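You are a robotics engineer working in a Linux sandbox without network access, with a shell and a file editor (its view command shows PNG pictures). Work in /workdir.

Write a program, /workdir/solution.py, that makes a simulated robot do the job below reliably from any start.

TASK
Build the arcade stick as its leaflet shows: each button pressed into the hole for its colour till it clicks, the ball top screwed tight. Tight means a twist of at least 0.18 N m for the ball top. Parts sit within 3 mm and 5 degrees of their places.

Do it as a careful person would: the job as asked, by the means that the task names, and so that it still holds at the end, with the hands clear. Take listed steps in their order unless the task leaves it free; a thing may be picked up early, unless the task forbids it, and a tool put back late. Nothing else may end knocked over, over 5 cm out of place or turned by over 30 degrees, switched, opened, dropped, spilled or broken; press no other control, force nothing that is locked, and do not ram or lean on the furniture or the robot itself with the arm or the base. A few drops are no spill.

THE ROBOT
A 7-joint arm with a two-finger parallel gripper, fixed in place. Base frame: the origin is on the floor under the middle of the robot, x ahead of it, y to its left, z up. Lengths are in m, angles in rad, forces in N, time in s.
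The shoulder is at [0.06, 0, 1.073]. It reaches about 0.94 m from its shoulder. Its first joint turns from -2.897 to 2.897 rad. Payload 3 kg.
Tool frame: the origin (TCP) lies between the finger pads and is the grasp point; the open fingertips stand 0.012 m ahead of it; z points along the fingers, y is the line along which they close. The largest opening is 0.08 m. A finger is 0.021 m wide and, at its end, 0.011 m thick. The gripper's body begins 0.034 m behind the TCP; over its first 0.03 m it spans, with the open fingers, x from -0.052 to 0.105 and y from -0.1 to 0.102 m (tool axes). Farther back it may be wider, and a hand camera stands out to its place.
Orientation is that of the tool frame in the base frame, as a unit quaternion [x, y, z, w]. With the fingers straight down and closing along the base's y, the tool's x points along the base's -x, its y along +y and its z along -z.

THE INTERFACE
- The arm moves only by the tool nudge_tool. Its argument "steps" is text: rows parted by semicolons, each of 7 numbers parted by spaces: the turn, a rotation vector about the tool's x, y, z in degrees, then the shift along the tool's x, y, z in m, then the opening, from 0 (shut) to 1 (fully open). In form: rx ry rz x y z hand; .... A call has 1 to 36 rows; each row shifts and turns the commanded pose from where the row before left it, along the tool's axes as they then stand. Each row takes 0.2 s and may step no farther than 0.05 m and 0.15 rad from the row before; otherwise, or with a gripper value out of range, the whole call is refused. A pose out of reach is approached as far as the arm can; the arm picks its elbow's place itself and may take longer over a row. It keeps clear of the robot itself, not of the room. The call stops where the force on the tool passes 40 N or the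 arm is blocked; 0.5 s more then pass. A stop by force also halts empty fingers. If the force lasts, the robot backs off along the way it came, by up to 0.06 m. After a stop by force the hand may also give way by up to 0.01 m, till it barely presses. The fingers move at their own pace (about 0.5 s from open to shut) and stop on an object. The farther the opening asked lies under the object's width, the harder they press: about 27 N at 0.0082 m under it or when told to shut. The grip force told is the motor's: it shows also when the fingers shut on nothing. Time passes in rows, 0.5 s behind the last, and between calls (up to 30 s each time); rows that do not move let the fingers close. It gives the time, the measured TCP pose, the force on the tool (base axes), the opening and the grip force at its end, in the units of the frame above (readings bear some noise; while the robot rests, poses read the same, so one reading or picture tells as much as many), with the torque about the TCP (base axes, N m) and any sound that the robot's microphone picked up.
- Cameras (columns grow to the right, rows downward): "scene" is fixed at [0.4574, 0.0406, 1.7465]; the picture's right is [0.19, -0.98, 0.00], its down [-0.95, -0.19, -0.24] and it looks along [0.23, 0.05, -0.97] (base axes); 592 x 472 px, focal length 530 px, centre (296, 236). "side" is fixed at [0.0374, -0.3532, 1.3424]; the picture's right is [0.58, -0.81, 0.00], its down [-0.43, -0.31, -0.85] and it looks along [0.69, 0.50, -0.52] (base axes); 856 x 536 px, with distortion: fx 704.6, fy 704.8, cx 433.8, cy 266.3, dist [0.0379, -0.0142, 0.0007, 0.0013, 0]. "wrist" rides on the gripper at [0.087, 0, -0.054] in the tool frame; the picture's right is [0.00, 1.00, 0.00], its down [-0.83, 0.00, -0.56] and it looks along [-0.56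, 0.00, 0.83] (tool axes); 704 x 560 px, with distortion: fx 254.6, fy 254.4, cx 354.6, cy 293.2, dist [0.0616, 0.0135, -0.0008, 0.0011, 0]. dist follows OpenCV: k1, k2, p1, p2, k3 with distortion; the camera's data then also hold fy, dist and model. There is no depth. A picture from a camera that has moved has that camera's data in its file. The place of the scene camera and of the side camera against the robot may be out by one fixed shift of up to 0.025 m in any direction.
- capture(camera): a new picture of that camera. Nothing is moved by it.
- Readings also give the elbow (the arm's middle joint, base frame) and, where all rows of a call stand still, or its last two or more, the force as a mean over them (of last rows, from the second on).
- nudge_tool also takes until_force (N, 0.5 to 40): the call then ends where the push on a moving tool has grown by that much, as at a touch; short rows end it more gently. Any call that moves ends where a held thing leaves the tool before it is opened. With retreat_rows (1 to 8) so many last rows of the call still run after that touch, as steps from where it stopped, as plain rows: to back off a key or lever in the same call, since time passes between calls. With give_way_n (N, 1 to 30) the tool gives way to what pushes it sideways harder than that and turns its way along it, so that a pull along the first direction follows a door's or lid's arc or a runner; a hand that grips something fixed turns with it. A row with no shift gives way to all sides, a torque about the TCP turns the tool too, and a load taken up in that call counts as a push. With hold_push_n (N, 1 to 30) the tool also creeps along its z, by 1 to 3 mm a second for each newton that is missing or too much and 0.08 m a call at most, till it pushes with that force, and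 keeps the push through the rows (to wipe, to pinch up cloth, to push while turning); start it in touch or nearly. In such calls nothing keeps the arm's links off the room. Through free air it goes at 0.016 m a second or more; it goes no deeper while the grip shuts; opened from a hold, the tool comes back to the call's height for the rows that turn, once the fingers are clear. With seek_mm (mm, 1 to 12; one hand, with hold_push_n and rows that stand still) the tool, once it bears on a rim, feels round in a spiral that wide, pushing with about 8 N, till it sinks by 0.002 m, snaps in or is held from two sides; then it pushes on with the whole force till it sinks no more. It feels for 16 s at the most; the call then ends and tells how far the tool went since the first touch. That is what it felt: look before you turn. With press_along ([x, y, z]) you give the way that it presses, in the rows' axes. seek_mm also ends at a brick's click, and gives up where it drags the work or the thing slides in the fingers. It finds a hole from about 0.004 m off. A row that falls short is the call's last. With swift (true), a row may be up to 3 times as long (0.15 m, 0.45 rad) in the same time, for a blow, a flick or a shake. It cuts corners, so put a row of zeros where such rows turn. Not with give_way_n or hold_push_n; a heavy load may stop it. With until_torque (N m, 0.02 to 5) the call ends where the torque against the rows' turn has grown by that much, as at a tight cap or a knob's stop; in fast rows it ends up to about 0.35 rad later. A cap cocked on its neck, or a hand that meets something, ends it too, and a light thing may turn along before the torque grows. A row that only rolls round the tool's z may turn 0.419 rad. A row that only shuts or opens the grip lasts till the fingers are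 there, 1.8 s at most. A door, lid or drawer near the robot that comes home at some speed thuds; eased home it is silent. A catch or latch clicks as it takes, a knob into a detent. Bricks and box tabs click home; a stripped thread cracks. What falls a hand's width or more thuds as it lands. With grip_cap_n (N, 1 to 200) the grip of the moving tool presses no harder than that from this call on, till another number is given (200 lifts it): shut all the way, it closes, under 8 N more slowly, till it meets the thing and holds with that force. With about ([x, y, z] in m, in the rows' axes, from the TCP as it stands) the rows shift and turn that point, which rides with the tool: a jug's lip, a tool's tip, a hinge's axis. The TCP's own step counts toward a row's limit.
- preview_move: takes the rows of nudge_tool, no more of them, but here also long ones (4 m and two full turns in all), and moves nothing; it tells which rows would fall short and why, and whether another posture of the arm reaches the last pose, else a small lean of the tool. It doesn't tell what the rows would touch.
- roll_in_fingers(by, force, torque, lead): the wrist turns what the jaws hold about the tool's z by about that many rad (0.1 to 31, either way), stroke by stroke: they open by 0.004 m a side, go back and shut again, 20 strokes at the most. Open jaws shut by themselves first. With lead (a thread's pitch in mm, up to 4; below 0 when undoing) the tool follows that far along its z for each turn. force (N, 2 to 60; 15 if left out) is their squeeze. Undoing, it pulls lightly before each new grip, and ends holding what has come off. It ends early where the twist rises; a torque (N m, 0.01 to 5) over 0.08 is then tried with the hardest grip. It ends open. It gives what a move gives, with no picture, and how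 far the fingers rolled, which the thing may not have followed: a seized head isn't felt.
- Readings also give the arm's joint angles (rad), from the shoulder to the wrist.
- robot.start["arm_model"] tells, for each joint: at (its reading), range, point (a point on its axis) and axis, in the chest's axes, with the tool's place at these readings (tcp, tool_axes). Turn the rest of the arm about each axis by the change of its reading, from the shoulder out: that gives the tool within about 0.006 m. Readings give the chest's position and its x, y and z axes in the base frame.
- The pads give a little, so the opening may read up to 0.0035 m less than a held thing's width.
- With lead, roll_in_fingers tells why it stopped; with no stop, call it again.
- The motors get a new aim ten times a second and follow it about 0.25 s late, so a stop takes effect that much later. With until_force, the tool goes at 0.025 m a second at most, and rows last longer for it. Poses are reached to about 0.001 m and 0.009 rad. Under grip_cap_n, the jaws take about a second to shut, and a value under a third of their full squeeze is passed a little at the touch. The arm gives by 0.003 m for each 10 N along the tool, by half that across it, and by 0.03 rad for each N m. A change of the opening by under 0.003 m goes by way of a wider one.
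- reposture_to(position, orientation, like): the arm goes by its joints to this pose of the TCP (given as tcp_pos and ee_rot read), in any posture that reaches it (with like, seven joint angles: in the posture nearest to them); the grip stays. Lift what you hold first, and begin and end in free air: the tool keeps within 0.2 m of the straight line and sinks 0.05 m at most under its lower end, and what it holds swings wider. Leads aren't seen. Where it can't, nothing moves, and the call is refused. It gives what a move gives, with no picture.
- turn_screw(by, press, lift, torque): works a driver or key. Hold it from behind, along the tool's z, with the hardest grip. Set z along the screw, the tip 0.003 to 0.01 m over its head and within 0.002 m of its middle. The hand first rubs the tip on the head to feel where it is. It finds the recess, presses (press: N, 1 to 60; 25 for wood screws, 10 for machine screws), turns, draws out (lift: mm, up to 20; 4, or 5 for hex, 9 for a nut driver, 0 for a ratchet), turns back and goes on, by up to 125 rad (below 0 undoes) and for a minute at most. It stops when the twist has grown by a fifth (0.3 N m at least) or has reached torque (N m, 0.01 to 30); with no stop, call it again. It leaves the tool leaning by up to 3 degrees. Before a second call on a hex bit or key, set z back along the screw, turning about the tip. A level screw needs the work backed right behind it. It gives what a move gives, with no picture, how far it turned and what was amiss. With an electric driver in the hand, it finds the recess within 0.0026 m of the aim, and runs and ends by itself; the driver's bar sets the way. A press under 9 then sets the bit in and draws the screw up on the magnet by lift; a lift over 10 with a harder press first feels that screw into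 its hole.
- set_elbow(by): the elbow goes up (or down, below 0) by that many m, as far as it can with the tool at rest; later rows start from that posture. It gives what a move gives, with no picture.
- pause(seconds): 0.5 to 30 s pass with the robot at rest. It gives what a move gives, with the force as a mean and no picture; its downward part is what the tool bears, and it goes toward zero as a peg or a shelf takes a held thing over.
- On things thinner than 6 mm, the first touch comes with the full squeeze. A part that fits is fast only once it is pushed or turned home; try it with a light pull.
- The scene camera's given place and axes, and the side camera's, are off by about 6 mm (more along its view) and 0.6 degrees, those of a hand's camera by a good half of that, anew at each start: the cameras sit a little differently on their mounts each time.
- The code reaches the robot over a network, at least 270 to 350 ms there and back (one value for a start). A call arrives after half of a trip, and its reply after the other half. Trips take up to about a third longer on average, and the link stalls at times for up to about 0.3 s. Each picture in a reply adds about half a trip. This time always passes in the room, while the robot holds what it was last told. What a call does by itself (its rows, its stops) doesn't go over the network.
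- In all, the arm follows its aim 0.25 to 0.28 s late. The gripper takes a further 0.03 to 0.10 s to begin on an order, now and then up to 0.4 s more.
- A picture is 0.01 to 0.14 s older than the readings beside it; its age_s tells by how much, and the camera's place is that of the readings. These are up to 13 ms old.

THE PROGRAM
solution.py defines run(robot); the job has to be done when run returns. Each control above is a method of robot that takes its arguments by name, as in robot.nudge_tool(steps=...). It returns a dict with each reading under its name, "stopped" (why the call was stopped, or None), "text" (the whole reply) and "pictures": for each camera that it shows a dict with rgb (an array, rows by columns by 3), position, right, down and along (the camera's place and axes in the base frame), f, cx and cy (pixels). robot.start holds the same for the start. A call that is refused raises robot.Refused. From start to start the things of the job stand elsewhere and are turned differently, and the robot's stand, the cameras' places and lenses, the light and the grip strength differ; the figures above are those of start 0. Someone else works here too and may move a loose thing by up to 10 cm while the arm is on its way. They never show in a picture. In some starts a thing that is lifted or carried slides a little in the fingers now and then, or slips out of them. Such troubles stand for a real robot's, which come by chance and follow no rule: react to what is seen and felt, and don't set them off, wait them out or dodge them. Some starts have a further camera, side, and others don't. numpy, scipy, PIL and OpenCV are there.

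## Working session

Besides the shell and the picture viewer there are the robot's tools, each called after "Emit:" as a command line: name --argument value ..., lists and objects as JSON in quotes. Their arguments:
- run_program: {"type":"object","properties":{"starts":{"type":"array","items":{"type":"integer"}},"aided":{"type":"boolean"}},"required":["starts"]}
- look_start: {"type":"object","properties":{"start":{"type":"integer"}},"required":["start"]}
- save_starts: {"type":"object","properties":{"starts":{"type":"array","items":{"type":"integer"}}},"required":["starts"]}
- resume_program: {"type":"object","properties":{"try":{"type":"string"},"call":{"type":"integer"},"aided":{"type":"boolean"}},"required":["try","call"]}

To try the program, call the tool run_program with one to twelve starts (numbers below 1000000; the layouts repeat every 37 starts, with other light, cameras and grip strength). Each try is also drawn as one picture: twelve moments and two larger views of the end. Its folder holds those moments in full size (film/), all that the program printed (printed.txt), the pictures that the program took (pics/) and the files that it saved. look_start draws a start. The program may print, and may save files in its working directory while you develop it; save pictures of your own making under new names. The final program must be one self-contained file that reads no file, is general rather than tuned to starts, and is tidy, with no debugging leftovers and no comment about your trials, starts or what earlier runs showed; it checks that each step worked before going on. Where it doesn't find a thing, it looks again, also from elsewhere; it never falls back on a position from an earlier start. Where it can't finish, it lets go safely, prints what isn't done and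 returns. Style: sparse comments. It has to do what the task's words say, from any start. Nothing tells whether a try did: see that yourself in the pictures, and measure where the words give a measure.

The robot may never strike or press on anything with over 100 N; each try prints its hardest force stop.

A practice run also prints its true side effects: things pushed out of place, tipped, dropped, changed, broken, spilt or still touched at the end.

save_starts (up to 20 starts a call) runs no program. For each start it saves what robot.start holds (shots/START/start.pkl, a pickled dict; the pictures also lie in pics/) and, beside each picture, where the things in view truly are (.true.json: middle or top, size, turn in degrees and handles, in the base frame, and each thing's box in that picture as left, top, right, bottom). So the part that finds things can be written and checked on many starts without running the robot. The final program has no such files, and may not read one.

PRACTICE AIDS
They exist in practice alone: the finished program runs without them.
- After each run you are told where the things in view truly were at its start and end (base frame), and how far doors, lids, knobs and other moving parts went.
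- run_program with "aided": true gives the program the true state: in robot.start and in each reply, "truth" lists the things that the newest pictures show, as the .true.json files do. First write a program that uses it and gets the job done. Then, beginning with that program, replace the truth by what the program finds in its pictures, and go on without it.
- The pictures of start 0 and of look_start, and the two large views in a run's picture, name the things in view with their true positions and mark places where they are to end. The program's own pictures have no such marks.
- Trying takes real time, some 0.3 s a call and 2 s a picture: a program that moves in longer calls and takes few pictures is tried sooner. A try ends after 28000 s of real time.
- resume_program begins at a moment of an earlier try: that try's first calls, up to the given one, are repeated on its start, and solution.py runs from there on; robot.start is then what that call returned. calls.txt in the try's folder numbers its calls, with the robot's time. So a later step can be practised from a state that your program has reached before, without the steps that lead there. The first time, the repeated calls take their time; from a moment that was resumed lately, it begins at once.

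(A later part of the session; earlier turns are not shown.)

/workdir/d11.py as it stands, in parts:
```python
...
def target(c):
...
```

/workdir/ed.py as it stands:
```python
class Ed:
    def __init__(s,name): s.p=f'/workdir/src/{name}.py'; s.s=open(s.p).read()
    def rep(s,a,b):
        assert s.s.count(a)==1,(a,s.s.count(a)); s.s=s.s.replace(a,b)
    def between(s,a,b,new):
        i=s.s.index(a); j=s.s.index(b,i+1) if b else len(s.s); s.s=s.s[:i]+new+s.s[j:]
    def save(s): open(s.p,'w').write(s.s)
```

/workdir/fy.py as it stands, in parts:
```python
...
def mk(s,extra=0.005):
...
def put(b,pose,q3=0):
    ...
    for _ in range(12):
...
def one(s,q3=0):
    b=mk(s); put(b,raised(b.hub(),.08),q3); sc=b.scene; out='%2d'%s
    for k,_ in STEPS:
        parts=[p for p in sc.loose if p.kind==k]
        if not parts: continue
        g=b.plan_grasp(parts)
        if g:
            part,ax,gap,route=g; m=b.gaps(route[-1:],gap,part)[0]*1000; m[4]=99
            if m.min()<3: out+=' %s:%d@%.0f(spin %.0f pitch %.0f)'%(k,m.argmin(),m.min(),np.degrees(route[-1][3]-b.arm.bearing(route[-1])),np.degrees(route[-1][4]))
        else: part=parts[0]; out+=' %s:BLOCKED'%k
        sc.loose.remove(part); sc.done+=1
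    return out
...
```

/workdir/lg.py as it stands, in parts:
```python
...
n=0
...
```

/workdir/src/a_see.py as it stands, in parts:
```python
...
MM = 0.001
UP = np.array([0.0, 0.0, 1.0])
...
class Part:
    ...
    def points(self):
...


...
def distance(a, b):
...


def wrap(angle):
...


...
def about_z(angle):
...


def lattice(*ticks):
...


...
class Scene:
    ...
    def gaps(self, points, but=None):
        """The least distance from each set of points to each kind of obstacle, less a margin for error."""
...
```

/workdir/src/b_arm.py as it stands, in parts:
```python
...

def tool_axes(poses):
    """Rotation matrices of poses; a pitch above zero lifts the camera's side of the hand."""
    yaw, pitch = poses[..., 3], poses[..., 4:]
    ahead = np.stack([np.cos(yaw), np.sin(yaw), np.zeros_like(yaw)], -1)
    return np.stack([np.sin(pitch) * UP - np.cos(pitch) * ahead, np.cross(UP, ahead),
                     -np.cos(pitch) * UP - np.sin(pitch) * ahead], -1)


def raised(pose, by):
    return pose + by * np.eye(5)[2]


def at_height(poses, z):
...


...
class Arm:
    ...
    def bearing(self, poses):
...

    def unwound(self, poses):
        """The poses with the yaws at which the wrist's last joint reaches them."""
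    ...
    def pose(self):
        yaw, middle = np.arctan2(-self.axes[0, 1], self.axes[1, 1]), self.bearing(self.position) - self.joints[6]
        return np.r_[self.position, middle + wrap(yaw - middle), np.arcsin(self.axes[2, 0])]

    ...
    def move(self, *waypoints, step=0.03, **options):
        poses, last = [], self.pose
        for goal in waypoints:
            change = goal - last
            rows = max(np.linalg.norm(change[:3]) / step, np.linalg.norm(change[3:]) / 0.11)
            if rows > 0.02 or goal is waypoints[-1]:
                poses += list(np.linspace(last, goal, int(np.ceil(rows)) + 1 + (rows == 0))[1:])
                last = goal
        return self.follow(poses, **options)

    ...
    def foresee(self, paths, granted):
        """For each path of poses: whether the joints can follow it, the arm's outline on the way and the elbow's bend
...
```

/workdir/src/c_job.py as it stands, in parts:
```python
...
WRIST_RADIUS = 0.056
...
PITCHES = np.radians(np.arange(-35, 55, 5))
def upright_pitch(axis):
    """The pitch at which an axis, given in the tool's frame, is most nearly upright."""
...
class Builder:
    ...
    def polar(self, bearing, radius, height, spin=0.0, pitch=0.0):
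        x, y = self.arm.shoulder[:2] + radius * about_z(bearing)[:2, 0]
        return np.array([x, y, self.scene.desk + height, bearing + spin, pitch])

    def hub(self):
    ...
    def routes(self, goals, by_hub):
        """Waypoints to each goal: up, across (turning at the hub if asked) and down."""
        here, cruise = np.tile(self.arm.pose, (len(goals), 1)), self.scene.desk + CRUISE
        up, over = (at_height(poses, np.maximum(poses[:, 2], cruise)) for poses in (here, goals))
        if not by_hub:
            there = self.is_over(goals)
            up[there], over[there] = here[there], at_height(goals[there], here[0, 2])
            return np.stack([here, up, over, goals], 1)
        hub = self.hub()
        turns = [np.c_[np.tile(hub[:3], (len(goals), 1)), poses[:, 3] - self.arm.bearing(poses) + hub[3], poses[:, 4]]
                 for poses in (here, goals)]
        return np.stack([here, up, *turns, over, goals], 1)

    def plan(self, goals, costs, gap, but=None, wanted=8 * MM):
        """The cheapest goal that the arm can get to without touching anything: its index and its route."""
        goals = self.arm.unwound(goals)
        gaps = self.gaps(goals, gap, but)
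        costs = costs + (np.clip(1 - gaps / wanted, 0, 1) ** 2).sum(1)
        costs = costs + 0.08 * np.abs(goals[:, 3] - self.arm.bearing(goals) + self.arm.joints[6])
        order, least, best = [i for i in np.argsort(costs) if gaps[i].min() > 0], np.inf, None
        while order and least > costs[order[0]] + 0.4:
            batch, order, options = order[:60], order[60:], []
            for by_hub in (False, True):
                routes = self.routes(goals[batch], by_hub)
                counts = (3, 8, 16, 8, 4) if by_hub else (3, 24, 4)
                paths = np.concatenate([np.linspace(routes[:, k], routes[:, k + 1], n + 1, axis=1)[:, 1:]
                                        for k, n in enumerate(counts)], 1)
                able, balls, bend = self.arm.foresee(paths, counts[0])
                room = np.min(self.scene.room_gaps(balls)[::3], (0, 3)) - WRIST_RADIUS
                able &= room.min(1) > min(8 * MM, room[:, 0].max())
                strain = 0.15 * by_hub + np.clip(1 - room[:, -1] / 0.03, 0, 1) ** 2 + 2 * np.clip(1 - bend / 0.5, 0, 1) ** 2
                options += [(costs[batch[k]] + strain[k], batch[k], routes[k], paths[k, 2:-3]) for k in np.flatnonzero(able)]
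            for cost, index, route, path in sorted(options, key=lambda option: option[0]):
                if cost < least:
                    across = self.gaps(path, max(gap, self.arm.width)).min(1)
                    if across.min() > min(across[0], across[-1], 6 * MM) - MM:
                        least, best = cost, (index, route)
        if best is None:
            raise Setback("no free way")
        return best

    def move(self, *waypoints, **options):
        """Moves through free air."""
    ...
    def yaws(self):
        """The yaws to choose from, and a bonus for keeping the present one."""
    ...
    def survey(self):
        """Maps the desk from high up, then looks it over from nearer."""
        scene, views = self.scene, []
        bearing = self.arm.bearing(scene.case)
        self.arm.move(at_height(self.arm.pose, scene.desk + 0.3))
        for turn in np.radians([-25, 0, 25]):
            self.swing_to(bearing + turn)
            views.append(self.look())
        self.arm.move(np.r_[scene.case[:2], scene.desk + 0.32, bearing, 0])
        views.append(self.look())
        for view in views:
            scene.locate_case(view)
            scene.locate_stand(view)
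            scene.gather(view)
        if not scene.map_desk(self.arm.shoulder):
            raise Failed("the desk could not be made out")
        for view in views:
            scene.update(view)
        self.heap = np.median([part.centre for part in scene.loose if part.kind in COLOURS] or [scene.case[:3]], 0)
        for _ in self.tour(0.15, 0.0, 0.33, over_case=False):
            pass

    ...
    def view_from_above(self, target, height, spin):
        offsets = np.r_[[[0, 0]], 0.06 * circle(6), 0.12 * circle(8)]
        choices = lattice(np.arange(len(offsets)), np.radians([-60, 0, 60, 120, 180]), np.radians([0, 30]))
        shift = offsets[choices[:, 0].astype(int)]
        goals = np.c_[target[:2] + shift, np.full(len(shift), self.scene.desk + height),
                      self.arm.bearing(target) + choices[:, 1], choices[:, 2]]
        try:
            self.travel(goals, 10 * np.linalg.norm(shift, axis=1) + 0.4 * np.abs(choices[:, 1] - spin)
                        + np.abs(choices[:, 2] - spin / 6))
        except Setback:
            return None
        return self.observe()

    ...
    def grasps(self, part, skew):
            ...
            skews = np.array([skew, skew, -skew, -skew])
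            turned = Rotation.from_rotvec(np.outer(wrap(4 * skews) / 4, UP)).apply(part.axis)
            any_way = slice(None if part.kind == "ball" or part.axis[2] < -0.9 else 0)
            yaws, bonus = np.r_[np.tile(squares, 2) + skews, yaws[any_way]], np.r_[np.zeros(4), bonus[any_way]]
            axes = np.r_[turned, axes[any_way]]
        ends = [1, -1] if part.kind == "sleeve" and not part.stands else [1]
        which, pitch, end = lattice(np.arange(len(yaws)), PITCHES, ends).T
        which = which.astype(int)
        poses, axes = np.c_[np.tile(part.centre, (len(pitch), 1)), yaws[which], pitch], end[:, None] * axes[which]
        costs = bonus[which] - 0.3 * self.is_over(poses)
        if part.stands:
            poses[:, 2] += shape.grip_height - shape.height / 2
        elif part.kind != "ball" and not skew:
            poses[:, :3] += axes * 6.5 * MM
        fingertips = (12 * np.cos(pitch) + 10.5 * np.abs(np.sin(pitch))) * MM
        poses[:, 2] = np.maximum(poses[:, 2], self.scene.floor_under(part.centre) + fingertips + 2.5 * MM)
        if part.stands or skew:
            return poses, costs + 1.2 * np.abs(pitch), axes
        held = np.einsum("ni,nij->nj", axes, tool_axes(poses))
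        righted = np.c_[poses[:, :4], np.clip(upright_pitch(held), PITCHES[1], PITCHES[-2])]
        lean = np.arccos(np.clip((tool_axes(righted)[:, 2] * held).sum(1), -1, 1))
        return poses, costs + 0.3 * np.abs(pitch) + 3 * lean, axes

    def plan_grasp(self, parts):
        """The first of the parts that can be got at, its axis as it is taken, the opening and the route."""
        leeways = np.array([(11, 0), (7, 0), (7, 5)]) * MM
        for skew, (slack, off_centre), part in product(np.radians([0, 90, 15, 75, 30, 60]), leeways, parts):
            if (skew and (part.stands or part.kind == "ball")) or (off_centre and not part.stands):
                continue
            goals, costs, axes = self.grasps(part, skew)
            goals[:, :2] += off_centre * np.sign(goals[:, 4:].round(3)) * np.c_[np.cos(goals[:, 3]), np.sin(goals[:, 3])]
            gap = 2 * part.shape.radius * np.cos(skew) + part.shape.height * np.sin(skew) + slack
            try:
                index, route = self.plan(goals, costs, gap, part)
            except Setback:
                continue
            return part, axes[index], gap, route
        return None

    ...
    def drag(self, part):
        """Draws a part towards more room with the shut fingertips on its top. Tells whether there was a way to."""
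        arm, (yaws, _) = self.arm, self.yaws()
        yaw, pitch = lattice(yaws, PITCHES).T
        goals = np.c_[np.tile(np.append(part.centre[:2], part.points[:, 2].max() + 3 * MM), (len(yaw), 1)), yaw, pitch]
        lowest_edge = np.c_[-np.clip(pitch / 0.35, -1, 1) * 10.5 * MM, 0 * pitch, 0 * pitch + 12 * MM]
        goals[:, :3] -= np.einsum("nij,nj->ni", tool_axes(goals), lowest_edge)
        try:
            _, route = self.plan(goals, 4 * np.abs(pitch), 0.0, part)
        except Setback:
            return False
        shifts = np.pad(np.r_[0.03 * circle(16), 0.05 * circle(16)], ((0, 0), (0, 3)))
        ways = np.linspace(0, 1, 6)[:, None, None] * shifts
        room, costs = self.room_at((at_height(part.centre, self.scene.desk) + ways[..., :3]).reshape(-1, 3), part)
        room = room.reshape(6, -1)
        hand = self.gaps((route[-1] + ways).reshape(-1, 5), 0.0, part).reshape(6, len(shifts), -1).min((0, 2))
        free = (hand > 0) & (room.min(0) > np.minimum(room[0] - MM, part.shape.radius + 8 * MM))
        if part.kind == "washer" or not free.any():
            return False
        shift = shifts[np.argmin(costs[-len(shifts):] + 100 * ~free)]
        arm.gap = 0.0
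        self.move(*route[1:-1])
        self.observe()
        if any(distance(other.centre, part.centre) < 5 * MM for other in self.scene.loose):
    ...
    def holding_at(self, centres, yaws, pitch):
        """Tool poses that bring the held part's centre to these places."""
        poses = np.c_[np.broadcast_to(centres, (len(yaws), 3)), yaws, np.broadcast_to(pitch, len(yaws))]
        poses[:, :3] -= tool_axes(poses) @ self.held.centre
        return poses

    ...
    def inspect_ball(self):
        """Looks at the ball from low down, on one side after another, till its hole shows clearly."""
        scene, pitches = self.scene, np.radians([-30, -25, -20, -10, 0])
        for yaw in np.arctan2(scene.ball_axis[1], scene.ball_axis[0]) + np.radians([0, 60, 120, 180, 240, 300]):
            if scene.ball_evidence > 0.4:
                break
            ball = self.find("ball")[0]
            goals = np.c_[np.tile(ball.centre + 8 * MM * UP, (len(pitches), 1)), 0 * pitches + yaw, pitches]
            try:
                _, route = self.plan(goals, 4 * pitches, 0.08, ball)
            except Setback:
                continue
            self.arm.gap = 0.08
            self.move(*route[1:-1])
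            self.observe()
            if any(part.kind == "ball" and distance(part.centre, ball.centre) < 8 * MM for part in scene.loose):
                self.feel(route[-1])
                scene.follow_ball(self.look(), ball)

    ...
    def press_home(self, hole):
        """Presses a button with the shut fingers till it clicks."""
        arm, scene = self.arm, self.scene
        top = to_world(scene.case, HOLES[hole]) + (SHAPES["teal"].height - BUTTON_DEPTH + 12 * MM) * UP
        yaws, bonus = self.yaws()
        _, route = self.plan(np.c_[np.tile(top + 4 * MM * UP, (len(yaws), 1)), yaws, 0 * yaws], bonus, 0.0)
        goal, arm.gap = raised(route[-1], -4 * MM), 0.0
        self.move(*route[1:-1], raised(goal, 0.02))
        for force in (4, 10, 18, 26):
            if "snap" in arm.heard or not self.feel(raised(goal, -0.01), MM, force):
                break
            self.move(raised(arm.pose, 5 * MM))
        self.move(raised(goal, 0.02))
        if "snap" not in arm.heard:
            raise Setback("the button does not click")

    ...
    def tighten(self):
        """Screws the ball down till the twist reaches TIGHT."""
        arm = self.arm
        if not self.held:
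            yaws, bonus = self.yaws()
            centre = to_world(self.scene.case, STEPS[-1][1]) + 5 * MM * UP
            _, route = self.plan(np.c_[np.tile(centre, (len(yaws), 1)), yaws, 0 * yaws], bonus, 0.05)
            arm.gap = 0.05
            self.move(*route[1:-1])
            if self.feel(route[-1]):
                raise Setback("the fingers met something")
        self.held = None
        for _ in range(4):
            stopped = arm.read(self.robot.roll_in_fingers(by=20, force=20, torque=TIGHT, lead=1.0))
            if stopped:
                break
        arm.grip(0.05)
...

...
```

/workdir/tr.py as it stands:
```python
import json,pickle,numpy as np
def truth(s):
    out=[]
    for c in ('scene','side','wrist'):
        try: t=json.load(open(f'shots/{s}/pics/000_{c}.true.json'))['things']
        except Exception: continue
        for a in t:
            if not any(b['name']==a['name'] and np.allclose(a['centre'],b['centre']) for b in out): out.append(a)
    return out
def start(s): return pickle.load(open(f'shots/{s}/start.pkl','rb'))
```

```bash
cd /workdir && cat fz.py; python lg.py 6 240 378 'SETBACK|ball tilt|pick<|let_go|NOPLAN|in hand' | cut -c1-200 | head -90
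```

```text
"""offline feasibility harness: mk(layout) -> Builder with true scene"""
import sys,pickle,glob,os,time
from tr import truth,start
ns={}
for p in ('a_see','b_arm','c_job'): exec(compile(open(f'/workdir/src/{p}.py').read(),p,'exec'),ns)
globals().update({k:v for k,v in ns.items() if not k.startswith('__')})
np.set_printoptions(suppress=True,precision=1,linewidth=200)
M=pickle.load(open('runs/025_start10/map.pkl','rb')); G0=Grid(M['corner']+.72,.74,.72,4*MM)
REF={'glue stick':(.775,.065),'memory stick':(.548,.019),'thumb nut':(.425,.02),'cotton bud pot':(.87,.08)}
def allT(L):
    T=truth(L)
    for s in range(200,240):
        if s%37==L: T+=[a for a in truth(s) if not any(b['name']==a['name'] and np.allclose(a['centre'],b['centre'],atol=.003) for b in T)]
    return T
class Fake:
    class Refused(Exception): pass
def mk(L):
    T=allT(L); r=Fake(); r.start=start(L); b=Builder(r); sc=b.scene
    for n,ref in REF.items():
        c=[a for a in T if a['name']==n]
        if c:
            yaw=np.radians(round(c[0]['yaw']/45)*45+90); R=about_z(yaw); a=max(c,key=lambda a:np.array(a['centre'])@R[:,1]); fr=np.r_[np.array(a['centre'])[:2]-R[:2,:2]@ref,0,yaw]; break
    else: return None
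    g=lambda n:[a for a in T if a['name']==n]
    a=g('arcade stick case')[0]; sc.case=np.r_[a['centre'][:2],.7936,np.radians(a['yaw'])]
    w=g('dust washer')[0]; a=(g('peg stand') or [w])[0]; sc.stand=np.r_[a['centre'][:2],.751,np.radians(a['yaw'])]
    sc.grid=Grid(sc.case,.74,.72,4*MM); loc=to_local(fr,sc.grid.points)
    for k in ('to_mat','to_tall','to_sheet','past_sheet_edge','off_desk'): setattr(sc,k,G0.read(M[k],loc))
    N=M['walls'][0]@R[:2,:2].T; sc.walls=N,M['walls'][1]+N@fr[:2]; b.frame=fr
    B=g('arcade button')
    sc.loose=[Part(k,np.array(a['centre'])) for k,a in zip(BUTTONS[1:],B)]
    for k,n in (('start','small start button'),('sleeve','shaft sleeve'),('washer','dust washer'),('ball','ball top')):
        a=g(n)[0]; sc.loose.append(Part(k,np.array(a['centre']),UP if a['tilt']<45 or k=='ball' else about_z(np.radians(a['yaw']+SLEEVE_OFF))[:,0]))
    for p in sc.loose: p.confirmed=True
    b.nb=len(B); b.leaflet=[to_local(fr,np.array(a['centre']))*1000 for a in g('leaflet')]
    put(b,b.hub()); return b
SLEEVE_OFF=90
def put(b,pose):
    arm=b.arm; br=arm.bearing(pose); arm.joints=np.array([br,-.2,0,2.2,0,1.1,br-pose[3]])
    _,_,j=arm.foresee(np.tile(pose,(1,4,1))); arm.joints=j[0]; arm.position=pose[:3]; arm.axes=tool_axes(pose)
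def one(L):
    b=mk(L)
    if b is None: return '%d no ref'%L
    sc=b.scene; out='%2d nb%d leaf%s'%(L,b.nb,b.leaflet)
    for k,_ in STEPS:
        parts=[p for p in sc.loose if p.kind==k]
        if not parts: continue
        try:
            part,ax,gap,route=b.plan_grasp(parts); m=b.gaps(route[-1:],gap,part)[0]*1000; m[4]=99
            if m.min()<3: out+=' %s:%d@%.0f'%(k,m.argmin(),m.min())
        except Setback: part=parts[0]; out+=' %s:BLOCKED'%k
        sc.loose.remove(part); sc.done+=1
    return out
if __name__=='__main__':
    import multiprocessing as mp
    for o in mp.Pool(2).imap(one,[int(a) for a in sys.argv[1:]] or range(37)): print(o,flush=True)
242 pick<pick_upright<bring t886 rows 2 [540.6 498.5 769.8] F [-0.6, -0.3, -0.1] Mz 0.0 w38.2 
 in hand [0. 1.1 5.8] believed [ 1. -0. 6.2]
 in hand [0.9 0.5 6. ] believed [ 1. -0. 6.2]
249 let_go<insert<bring t910 rows 2 [381.7 357. 812.9] F [0.2, -0.1, 0.4] Mz 0.03 w44.3 
254 repos regroup<pick<pick_upright t921 rows 1 [ 385.2 267.6 1020.7] F [-0.4, 0.6, -0.2] Mz -0.04 w44.3
261 pick<pick_upright<bring t953 rows 2 [567.4 643.5 759.7] F [0.3, 0.4, 0.5] Mz 0.0 w32.3 
 in hand [-0.9 -0.4 3.7] believed [ 0. -0. 2.7]
268 let_go<set_down<pick_upright t992 rows 2 [597.7 205.3 759.8] F [0.1, 0.5, 1.0] Mz 0.05 w40.5 
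276 pick<pick_upright<bring t1012 rows 2 [596.9 205.8 759.4] F [0.3, 0.0, 0.5] Mz -0.02 w32.5 
 in hand [-0.3 -1. 3.2] believed [0.4 0. 2.3]
283 let_go<set_down<pick_upright t1045 rows 2 [597.6 205.5 759.3] F [-0.4, -0.1, -0.7] Mz 0.01 w40.7 
291 pick<pick_upright<bring t1069 rows 2 [597.2 205.6 758.5] F [0.5, -0.8, -0.2] Mz 0.0 w32.9 
 in hand [-0.9 -1. 2.1] believed [0.8 0. 1.3]
298 let_go<set_down<pick_upright t1108 rows 2 [598.4 206.3 758.6] F [-0.1, 0.9, 0.2] Mz 0.01 w40.7 
306 pick<pick_upright<bring t1130 rows 2 [598.4 205.5 758.9] F [-0.9, 0.8, -0.6] Mz 0.05 w32.6 
 in hand [-0.6 -0.5 3. ] believed [-0.4 0. 2. ]
313 let_go<set_down<pick_upright t1165 rows 2 [599.9 205.5 758.9] F [-0.2, -0.7, 0.3] Mz 0.03 w40.6 
321 pick<pick_upright<bring t1183 rows 2 [598.9 206.3 759.8] F [0.8, 0.3, 0.0] Mz 0.01 w32.6 
 in hand [-0.4 -0.5 4. ] believed [0.9 0. 2.6]
328 let_go<set_down<pick_upright t1214 rows 2 [598.3 206. 759.7] F [-0.6, 0.8, -0.6] Mz 0.0 w40.9 
336 pick<pick_upright<bring t1233 rows 2 [597.9 205.3 758.2] F [0.4, -0.3, -0.2] Mz 0.0 w32.6 
 in hand [-1.4 -0.4 1.6] believed [-0.3 -0. 1.3]
343 let_go<set_down<pick_upright t1268 rows 2 [598.7 205.2 758. ] F [-0.3, 0.0, -0.8] Mz 0.02 w40.5 
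351 pick<pick_upright<bring t1289 rows 2 [596.9 205.3 758.8] F [0.4, 0.7, 0.3] Mz -0.02 w32.9 
 in hand [-0.4 -0.8 1.5] believed [ 0.6 -0. 1.7]
358 let_go<set_down<pick_upright t1322 rows 2 [597.1 206.3 758.6] F [-0.6, 0.1, -0.5] Mz 0.01 w40.9 
366 pick<pick_upright<bring t1342 rows 2 [595.9 206.7 760.9] F [0.3, -0.1, -0.3] Mz 0.0 w32.6 
 in hand [ 0.7 -0.2 3.5] believed [2. 0. 3.4]
373 let_go<set_down<pick_upright t1376 rows 2 [598.6 207. 760.3] F [0.2, 1.1, -0.1] Mz 0.0 w40.5 
!!!! SETBACK the part cannot be stood up
```

```bash
cd /workdir && python lg.py 6 254 411 'plan|loose|SETBACK' | sed 's/case [A-Za-z]* \[[^]]*\] \[[^]]*\]//' | cut -c1-150 | awk 'NR<34 || NR>100'
```

```text
 plan [567.3 644.2 759.1] spin 38 pitch -15 legs 4 gaps [ 8 99 99 56 3 99 99 99 99 19]
  loose ba98 ball tilt 0 az 0 ev 0.33 | near ball [567.6 644.2 757.1] err[-0.4 -0.8 1.1] tilt0
 plan [567.6 644.2 759.1] spin 38 pitch -15 legs 4 gaps [ 8 99 99 56 3 99 99 99 99 18]
  loose ba98 ball tilt 0 az 0 ev 0.33 | near ball [567.6 644.2 757.1] err[-0.4 -0.8 1.1] tilt0
 plan [567.6 644.2 759.1] spin 38 pitch -15 legs 4 gaps [ 8 99 99 56 3 99 99 99 99 18]
 plan [598.6 205.3 759.7] spin 99 pitch -15 legs 4 gaps [99 67 27 21 3 99 73 10 99 99]
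  loose ball tilt 0 az 0 ev 0.33
 plan [598.6 205.3 759.7] spin 99 pitch -15 legs 4 gaps [99 67 27 21 3 99 73 10 99 99]
  loose ba93 ball tilt 0 az 0 ev 0.30 | near ball [596.8 205.6 757.1] err[-0.2 -0.4 1.1] tilt0
 plan [596.8 205.6 759.1] spin 99 pitch -15 legs 4 gaps [99 66 27 22 3 99 71 8 99 99]
  loose ba94 ball tilt 0 az 0 ev 0.30 | near ball [596.7 205.6 757.1] err[-0.3 -0.4 1.1] tilt0
 plan [596.7 205.6 759.1] spin 99 pitch -15 legs 4 gaps [99 66 27 22 3 99 71 8 99 99]
  loose ba95 ball tilt 0 az 0 ev 0.30 | near ball [596.6 205.9 757.1] err[-0.4 -0.1 1.1] tilt0
 plan [596.6 205.9 759.1] spin 99 pitch -15 legs 4 gaps [99 66 28 22 3 99 70 8 99 99]
 plan [598.4 205.6 759.4] spin 99 pitch -15 legs 4 gaps [99 67 27 21 3 99 73 10 99 99]
  loose ball tilt 0 az 0 ev 0.30
 plan [598.4 205.6 759.4] spin 99 pitch -15 legs 4 gaps [99 67 27 21 3 99 72 10 99 99]
  loose ba93 ball tilt 0 az 0 ev 0.30 | near ball [597.3 205. 757.1] err[ 0.3 -1. 1.1] tilt0
 plan [597.3 205. 759.1] spin 99 pitch -15 legs 4 gaps [99 66 27 21 3 99 71 9 99 99]
  loose ba94 ball tilt 0 az 0 ev 0.30 | near ball [596.8 205.4 757.1] err[-0.2 -0.6 1.1] tilt0
 plan [596.8 205.4 759.1] spin 99 pitch -15 legs 4 gaps [99 66 27 22 3 99 71 8 99 99]
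  loose ba94 ball tilt 0 az 0 ev 0.30 | near ball [597.2 205.1 757.1] err[ 0.2 -0.9 1.1] tilt0
 plan [597.2 205.1 759.1] spin 99 pitch -15 legs 4 gaps [99 65 27 22 3 99 71 8 99 99]
 plan [598. 206.2 758.5] spin 99 pitch -15 legs 4 gaps [99 67 28 21 2 99 72 9 99 99]
  loose ball tilt 0 az 0 ev 0.30
 plan [598. 206.2 758.5] spin 99 pitch -15 legs 4 gaps [99 67 28 21 2 99 72 9 99 99]
  loose ba93 ball tilt 0 az 0 ev 0.30 | near ball [597.6 205.9 757.1] err[-0.4 -1.1 1.1] tilt0
 plan [597.6 205.9 759.1] spin 99 pitch -15 legs 4 gaps [99 67 28 21 3 99 72 9 99 99]
  loose ba94 ball tilt 0 az 0 ev 0.30 | near ball [597.7 206.1 757.1] err[-0.3 -0.9 1.1] tilt0
 plan [597.7 206.1 759.1] spin 99 pitch -15 legs 4 gaps [99 67 28 21 3 99 72 9 99 99]
  loose ba94 ball tilt 0 az 0 ev 0.30 | near ball [597.5 206.1 757.1] err[-0.5 -0.9 1.1] tilt0
 plan [597.5 206.1 759.1] spin 99 pitch -15 legs 4 gaps [99 67 28 21 3 99 72 9 99 99]
 plan [598.7 205.1 758.9] spin 99 pitch -15 legs 4 gaps [99 67 27 20 3 99 73 10 99 99]
```

```bash
cd /workdir && python lg.py 6 366 411 'plan|loose|SETBACK|pick<|let_go' | sed 's/case [A-Za-z]* \[[^]]*\] \[[^]]*\]//' | cut -c1-150; sed -n '/def yaws/,/def rise/p' src/c_job.py | head -3
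```

```text
366 pick<pick_upright<bring t1342 rows 2 [595.9 206.7 760.9] F [0.3, -0.1, -0.3] Mz 0.0 w32.6 
 plan [597.7 206.8 760.9] spin 99 pitch -15 legs 4 gaps [99 67 28 22 5 99 71 10 99 99]
  loose ball tilt 0 az 0 ev 0.30
 plan [597.7 206.8 760.9] spin 99 pitch -15 legs 4 gaps [99 67 28 22 5 99 72 10 99 99]
373 let_go<set_down<pick_upright t1376 rows 2 [598.6 207. 760.3] F [0.2, 1.1, -0.1] Mz 0.0 w40.5 
  loose ba92 ball tilt 0 az 0 ev 0.30 | near ball [598.1 205.1 757.1] err[ 0.1 -0.9 1.1] tilt0
!!!! SETBACK the part cannot be stood up
  loose ba99 ball tilt 0 az 0 ev 0.30 | near ball [597.8 205.7 757.1] err[-0.2 -0.3 1.1] tilt0
 plan [ 384.9 265.9 1020.6] spin 0 pitch 0 legs 4 gaps [99 99 99 99 99 99 99 99 99 99]
 plan [390.6 270.6 980.6] spin 0 pitch 0 legs 4 gaps [99 99 99 99 99 99 99 99 99 99]
  loose ba99 ball tilt 0 az 0 ev 0.30
 plan [380.6 355.1 930.6] spin -0 pitch 0 legs 4 gaps [99 99 99 99 99 99 96 99 86 99]
  loose ba99 ball tilt 0 az 0 ev 0.30
 plan [381. 355.2 930.6] spin 60 pitch 30 legs 4 gaps [99 99 99 99 99 99 92 99 83 99]
  loose ba99 ball tilt 0 az 0 ev 0.30
 plan [380.7 355.5 930.6] spin 180 pitch 30 legs 4 gaps [99 99 99 99 99 99 92 99 83 99]
  loose ba99 ball tilt 0 az 0 ev 0.30
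 plan [597.8 205.7 759.1] spin 137 pitch 0 legs 4 gaps [99 62 76 36 5 99 99 35 99 99]
  loose ba99 ball tilt 0 az 0 ev 0.30 | near ball [598.2 205.7 757.1] err[ 0.2 -0.3 1.1] tilt0
 plan [598.2 205.7 759.1] spin 136 pitch 0 legs 4 gaps [99 62 75 35 5 99 99 34 99 97]
  loose ba97 ball tilt 0 az 0 ev 0.30 | near ball [597.6 205.4 757.1] err[-0.4 -0.6 1.1] tilt0
 plan [597.6 205.4 759.1] spin 136 pitch 0 legs 4 gaps [99 61 75 36 5 99 99 33 99 97]
394 pick<pick_upright<bring t1438 rows 2 [598.5 206.4 759. ] F [-0.6, -0.4, -0.8] Mz -0.03 w33.2 
 plan [382.1 355. 839.6] spin 109 pitch 0 legs 4 gaps [99 99 99 99 86 99 12 31 13 99]
  loose ball tilt 0 az 0 ev 0.30
 plan [381.4 355. 839.6] spin 109 pitch 0 legs 4 gaps [99 99 99 99 86 99 12 31 13 99]
  loose ball tilt 0 az 0 ev 0.30
 plan [381.3 354.9 839.6] spin 109 pitch 0 legs 4 gaps [99 99 99 99 86 99 12 31 13 99]
 plan [380.9 355. 930.6] spin -0 pitch 0 legs 4 gaps [99 99 99 99 99 99 97 99 87 99]
  loose ball tilt 0 az 0 ev 0.30
    def yaws(self):
        """The yaws to choose from, and a bonus for keeping the present one."""
        across = self.scene.walls[0][0]
```

```bash
cd /workdir && cp -r src src_030 && python - <<'E'
from ed import Ed
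e=Ed('b_arm')
e.between("def tool_axes(poses):","def raised(",'''def poses_of(positions, yaw, pitch=0.0, roll=0.0):
    """Poses of the tool. A pitch above zero lifts the camera's side of the hand, a roll lifts one finger."""
    return np.stack(np.broadcast_arrays(*np.moveaxis(positions, -1, 0), yaw, pitch, roll), -1)


def tool_axes(poses):
    yaw, pitch, roll = poses[..., 3], poses[..., 4:5], poses[..., 5:]
    ahead = np.stack([np.cos(yaw), np.sin(yaw), np.zeros_like(yaw)], -1)
    up = np.cos(roll) * UP + np.sin(roll) * np.cross(UP, ahead)
    return np.stack([np.sin(pitch) * up - np.cos(pitch) * ahead, np.cross(up, ahead),
                     -np.cos(pitch) * up - np.sin(pitch) * ahead], -1)


''')
e.rep("np.eye(5)[2]","np.eye(6)[2]")
e.rep("        return np.r_[self.position, middle + wrap(yaw - middle), np.arcsin(self.axes[2, 0])]",
"        pitch, roll = np.arctan2(self.axes[2, 0], -self.axes[2, 2]), -np.arcsin(self.axes[2, 1])\n        return poses_of(self.position, middle + wrap(yaw - middle), pitch, roll)")
e.rep("np.linalg.norm(change[3:]) / 0.11)","Rotation.from_matrix(tool_axes(last).T @ tool_axes(last + change / 9)).magnitude() * 9 / 0.11)")
e.save()
e=Ed('c_job')
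e.rep('''        x, y = self.arm.shoulder[:2] + radius * about_z(bearing)[:2, 0]
        return np.array([x, y, self.scene.desk + height, bearing + spin, pitch])''','''        place = at_height(self.arm.shoulder + radius * about_z(bearing)[:, 0], self.scene.desk + height)
        return poses_of(place, bearing + spin, pitch)''')
e.rep('''        turns = [np.c_[np.tile(hub[:3], (len(goals), 1)), poses[:, 3] - self.arm.bearing(poses) + hub[3], poses[:, 4]]
                 for poses in (here, goals)]''','''        turns = [poses_of(hub[:3], poses[:, 3] - self.arm.bearing(poses) + hub[3], *poses.T[4:]) for poses in (here, goals)]''')
e.rep("self.arm.move(np.r_[scene.case[:2], scene.desk + 0.32, bearing, 0])","self.arm.move(at_height(poses_of(scene.case[:3], bearing), scene.desk + 0.32))")
e.rep('''        goals = np.c_[target[:2] + shift, np.full(len(shift), self.scene.desk + height),
                      self.arm.bearing(target) + choices[:, 1], choices[:, 2]]''','''        goals = poses_of(np.c_[target[:2] + shift, np.full(len(shift), self.scene.desk + height)],
                         self.arm.bearing(target) + choices[:, 1], choices[:, 2])''')
e.rep("np.c_[np.tile(part.centre, (len(pitch), 1)), yaws[which], pitch]","poses_of(part.centre, yaws[which], pitch)")
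e.rep("np.c_[poses[:, :4], np.clip(upright_pitch(held), PITCHES[1], PITCHES[-2])]","poses_of(part.centre, yaws[which], np.clip(upright_pitch(held), PITCHES[1], PITCHES[-2]))")
e.rep("np.sign(goals[:, 4:].round(3))","np.sign(goals[:, 4:5].round(3))")
e.rep("np.c_[np.tile(np.append(part.centre[:2], part.points[:, 2].max() + 3 * MM), (len(yaw), 1)), yaw, pitch]","poses_of(at_height(part.centre, part.points[:, 2].max() + 3 * MM), yaw, pitch)")
e.rep("((0, 0), (0, 3)))","((0, 0), (0, 4)))")
e.rep("(route[-1] + ways).reshape(-1, 5)","(route[-1] + ways).reshape(-1, 6)")
e.rep("np.c_[np.broadcast_to(centres, (len(yaws), 3)), yaws, np.broadcast_to(pitch, len(yaws))]","poses_of(centres, yaws, pitch)")
e.rep("np.c_[np.tile(ball.centre + 8 * MM * UP, (len(pitches), 1)), 0 * pitches + yaw, pitches]","poses_of(ball.centre + 8 * MM * UP, yaw, pitches)")
e.rep("np.c_[np.tile(top + 4 * MM * UP, (len(yaws), 1)), yaws, 0 * yaws]","poses_of(top + 4 * MM * UP, yaws)")
e.rep("np.c_[np.tile(centre, (len(yaws), 1)), yaws, 0 * yaws]","poses_of(centre, yaws)")
e.rep('''                able &= room.min(1) >''','''                room[:, -1] = self.scene.gaps(balls[:, -1]).min(1) + 5 * MM - WRIST_RADIUS
                able &= room.min(1) >''')
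e.save()
E
grep -n "pose\[\|poses\[\|goals\[\|4:\|, 5)" src/c_job.py | cut -c1-170; grep -n "pose" src/a_see.py | head
cat > fq.py <<'E'
from fy import *
b=mk(229); sc=b.scene; arm=b.arm
np.set_printoptions(precision=0)
p=max(sc.loose,key=lambda p:distance(p.centre,arm.shoulder))
for c in ((315,834),(312.7,839.8),(318,847)):
  p.centre[:2]=np.array(c)*MM; print(c,distance(p.centre,arm.shoulder))
  for roll in (0,10,-10,20,-20,30,-30):
    put(b,raised(b.hub(),.08),0)
    yaw,pitch=lattice(np.radians(np.arange(0,360,3.75)),np.radians(np.arange(-35,60,5))).T
    goals=arm.unwound(poses_of(at_height(p.centre,.767),yaw,pitch,np.radians(roll))); g=b.gaps(goals,.040,p)
    i=np.flatnonzero((g.min(1)>-6*MM)); 
    if not len(i): continue
    routes=b.routes(goals[i],False)
    paths=np.concatenate([np.linspace(routes[:,k],routes[:,k+1],n+1,axis=1)[:,1:] for k,n in enumerate((3,24,4))],1)
    able,balls,bend=arm.foresee(paths,3); low=sc.gaps(balls[:,-1]).min(1)-WRIST_RADIUS+5*MM
    sco=np.where(able&(low>8*MM),g[i][:,[0,3]].min(1),-1)
    for k in np.argsort(-sco)[:1]:
        j=i[k]
        if sco[k]>-1: print('  roll',roll,'spin %.0f pitch %.0f'%(np.degrees(goals[j,3]-arm.bearing(goals[j])),np.degrees(goals[j,4])),'wall %.0f leaflet %.0f min %.0f'%(g[j,0]*1e3,g[j,3]*1e3,g[j].min()*1e3),'bend %.2f low %.0f'%(bend[k],low[k]*1e3))
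E
python fq.py
```

```text
17:PITCHES = np.radians(np.arange(-35, 55, 5))
54:        points = poses[:, None, :3] + hand_points(gap) @ tool_axes(poses).transpose(0, 2, 1)
60:        up, over = (at_height(poses, np.maximum(poses[:, 2], cruise)) for poses in (here, goals))
63:            up[there], over[there] = here[there], at_height(goals[there], here[0, 2])
66:        turns = [poses_of(hub[:3], poses[:, 3] - self.arm.bearing(poses) + hub[3], *poses.T[4:]) for poses in (here, goals)]
74:        costs = costs + 0.08 * np.abs(goals[:, 3] - self.arm.bearing(goals) + self.arm.joints[6])
76:        while order and least > costs[order[0]] + 0.4:
79:                routes = self.routes(goals[batch], by_hub)
128:        yaws = np.append(YAWS + np.arctan2(across[1], across[0]), self.arm.pose[3])
177:        for spin, pitch, height in shots * 4:
180:            pose[:2] -= 0.02 * tool_axes(pose)[:2, 0]
186:            if distance(case, scene.case) > 0.02 or abs(wrap(case[3] - scene.case[3])) > 0.04:
296:            poses[:, 2] += shape.grip_height - shape.height / 2
298:            poses[:, :3] += axes * 6.5 * MM
300:        poses[:, 2] = np.maximum(poses[:, 2], self.scene.floor_under(part.centre) + fingertips + 2.5 * MM)
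310:        leeways = np.array([(11, 0), (7, 0), (7, 5)]) * MM
315:            goals[:, :2] += off_centre * np.sign(goals[:, 4:5].round(3)) * np.c_[np.cos(goals[:, 3]), np.sin(goals[:, 3])]
342:        goals[:, :3] -= np.einsum("nij,nj->ni", tool_axes(goals), lowest_edge)
436:        poses[:, :3] -= tool_axes(poses) @ self.held.centre
467:            spot, yaw, pitch = lattice(np.arange(len(spots)), np.append(YAWS[::2], arm.pose[3]), pitches).T
470:            goals[:, 2] -= ((part.points - part.centre) @ tool_axes(goals)[:, 2].T).min(0)
471:            costs = costs[spot] + 3 * np.abs(pitch - wanted) + 0.5 * (np.linalg.norm(goals[:, :2] - arm.position[:2], axis=1) > 0.005)
493:            if scene.ball_evidence > 0.4:
581:                arm.follow(self.holding_at(self.carried().centre, arm.pose[3] + turns, arm.pose[4]), hold_push_n=4)
4:A tool pose is (x, y, z, yaw, pitch); the fingers always close along a level line.
394:def outline_fit(view, part, pose, start):
395:    """Fits pose(parameters) -> (centre, axis) of a part to the outline of its colour in a picture."""
398:    mask, trust = piece.mask(shape.colour), np.maximum(shape.trust, pose(start)[1][2] < 0.95)
400:        points = shape.at(*pose(x[:-1]))
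411:            extent = (piece.project(shape.at(*pose(x[:-1]))) @ directions.T).max(0)
415:    fitted = Part(part.kind, *pose(x[:-1]))
(315, 834) 0.872237823073501
  roll 0 spin 190 pitch 45 wall -4 leaflet -4 min -4 bend 0.37 low 18
  roll 10 spin 182 pitch 45 wall -3 leaflet -5 min -5 bend 0.37 low 21
  roll -10 spin 197 pitch 40 wall -3 leaflet -3 min -3 bend 0.36 low 29
  roll 20 spin 28 pitch -30 wall 4 leaflet 2 min 0 bend 0.36 low 53
  roll -20 spin 208 pitch 40 wall 5 leaflet -0 min -1 bend 0.36 low 15
  roll 30 spin 77 pitch 0 wall 24 leaflet 24 min -4 bend 0.18 low 37
  roll -30 spin -77 pitch 5 wall 7 leaflet 20 min -5 bend 0.10 low 28
(312.7, 839.8) 0.877120202708842
  roll 20 spin 28 pitch -35 wall 2 leaflet -1 min -4 bend 0.34 low 46
  roll -20 spin 204 pitch 40 wall -1 leaflet 3 min -1 bend 0.30 low 11
  roll 30 spin 88 pitch 0 wall 8 leaflet 13 min -4 bend 0.08 low 32
(318, 847) 0.8855472996966339
  roll 20 spin 24 pitch -35 wall -6 leaflet -4 min -6 bend 0.18 low 47
  roll -20 spin 204 pitch 40 wall -3 leaflet -5 min -5 bend 0.17 low 22
```

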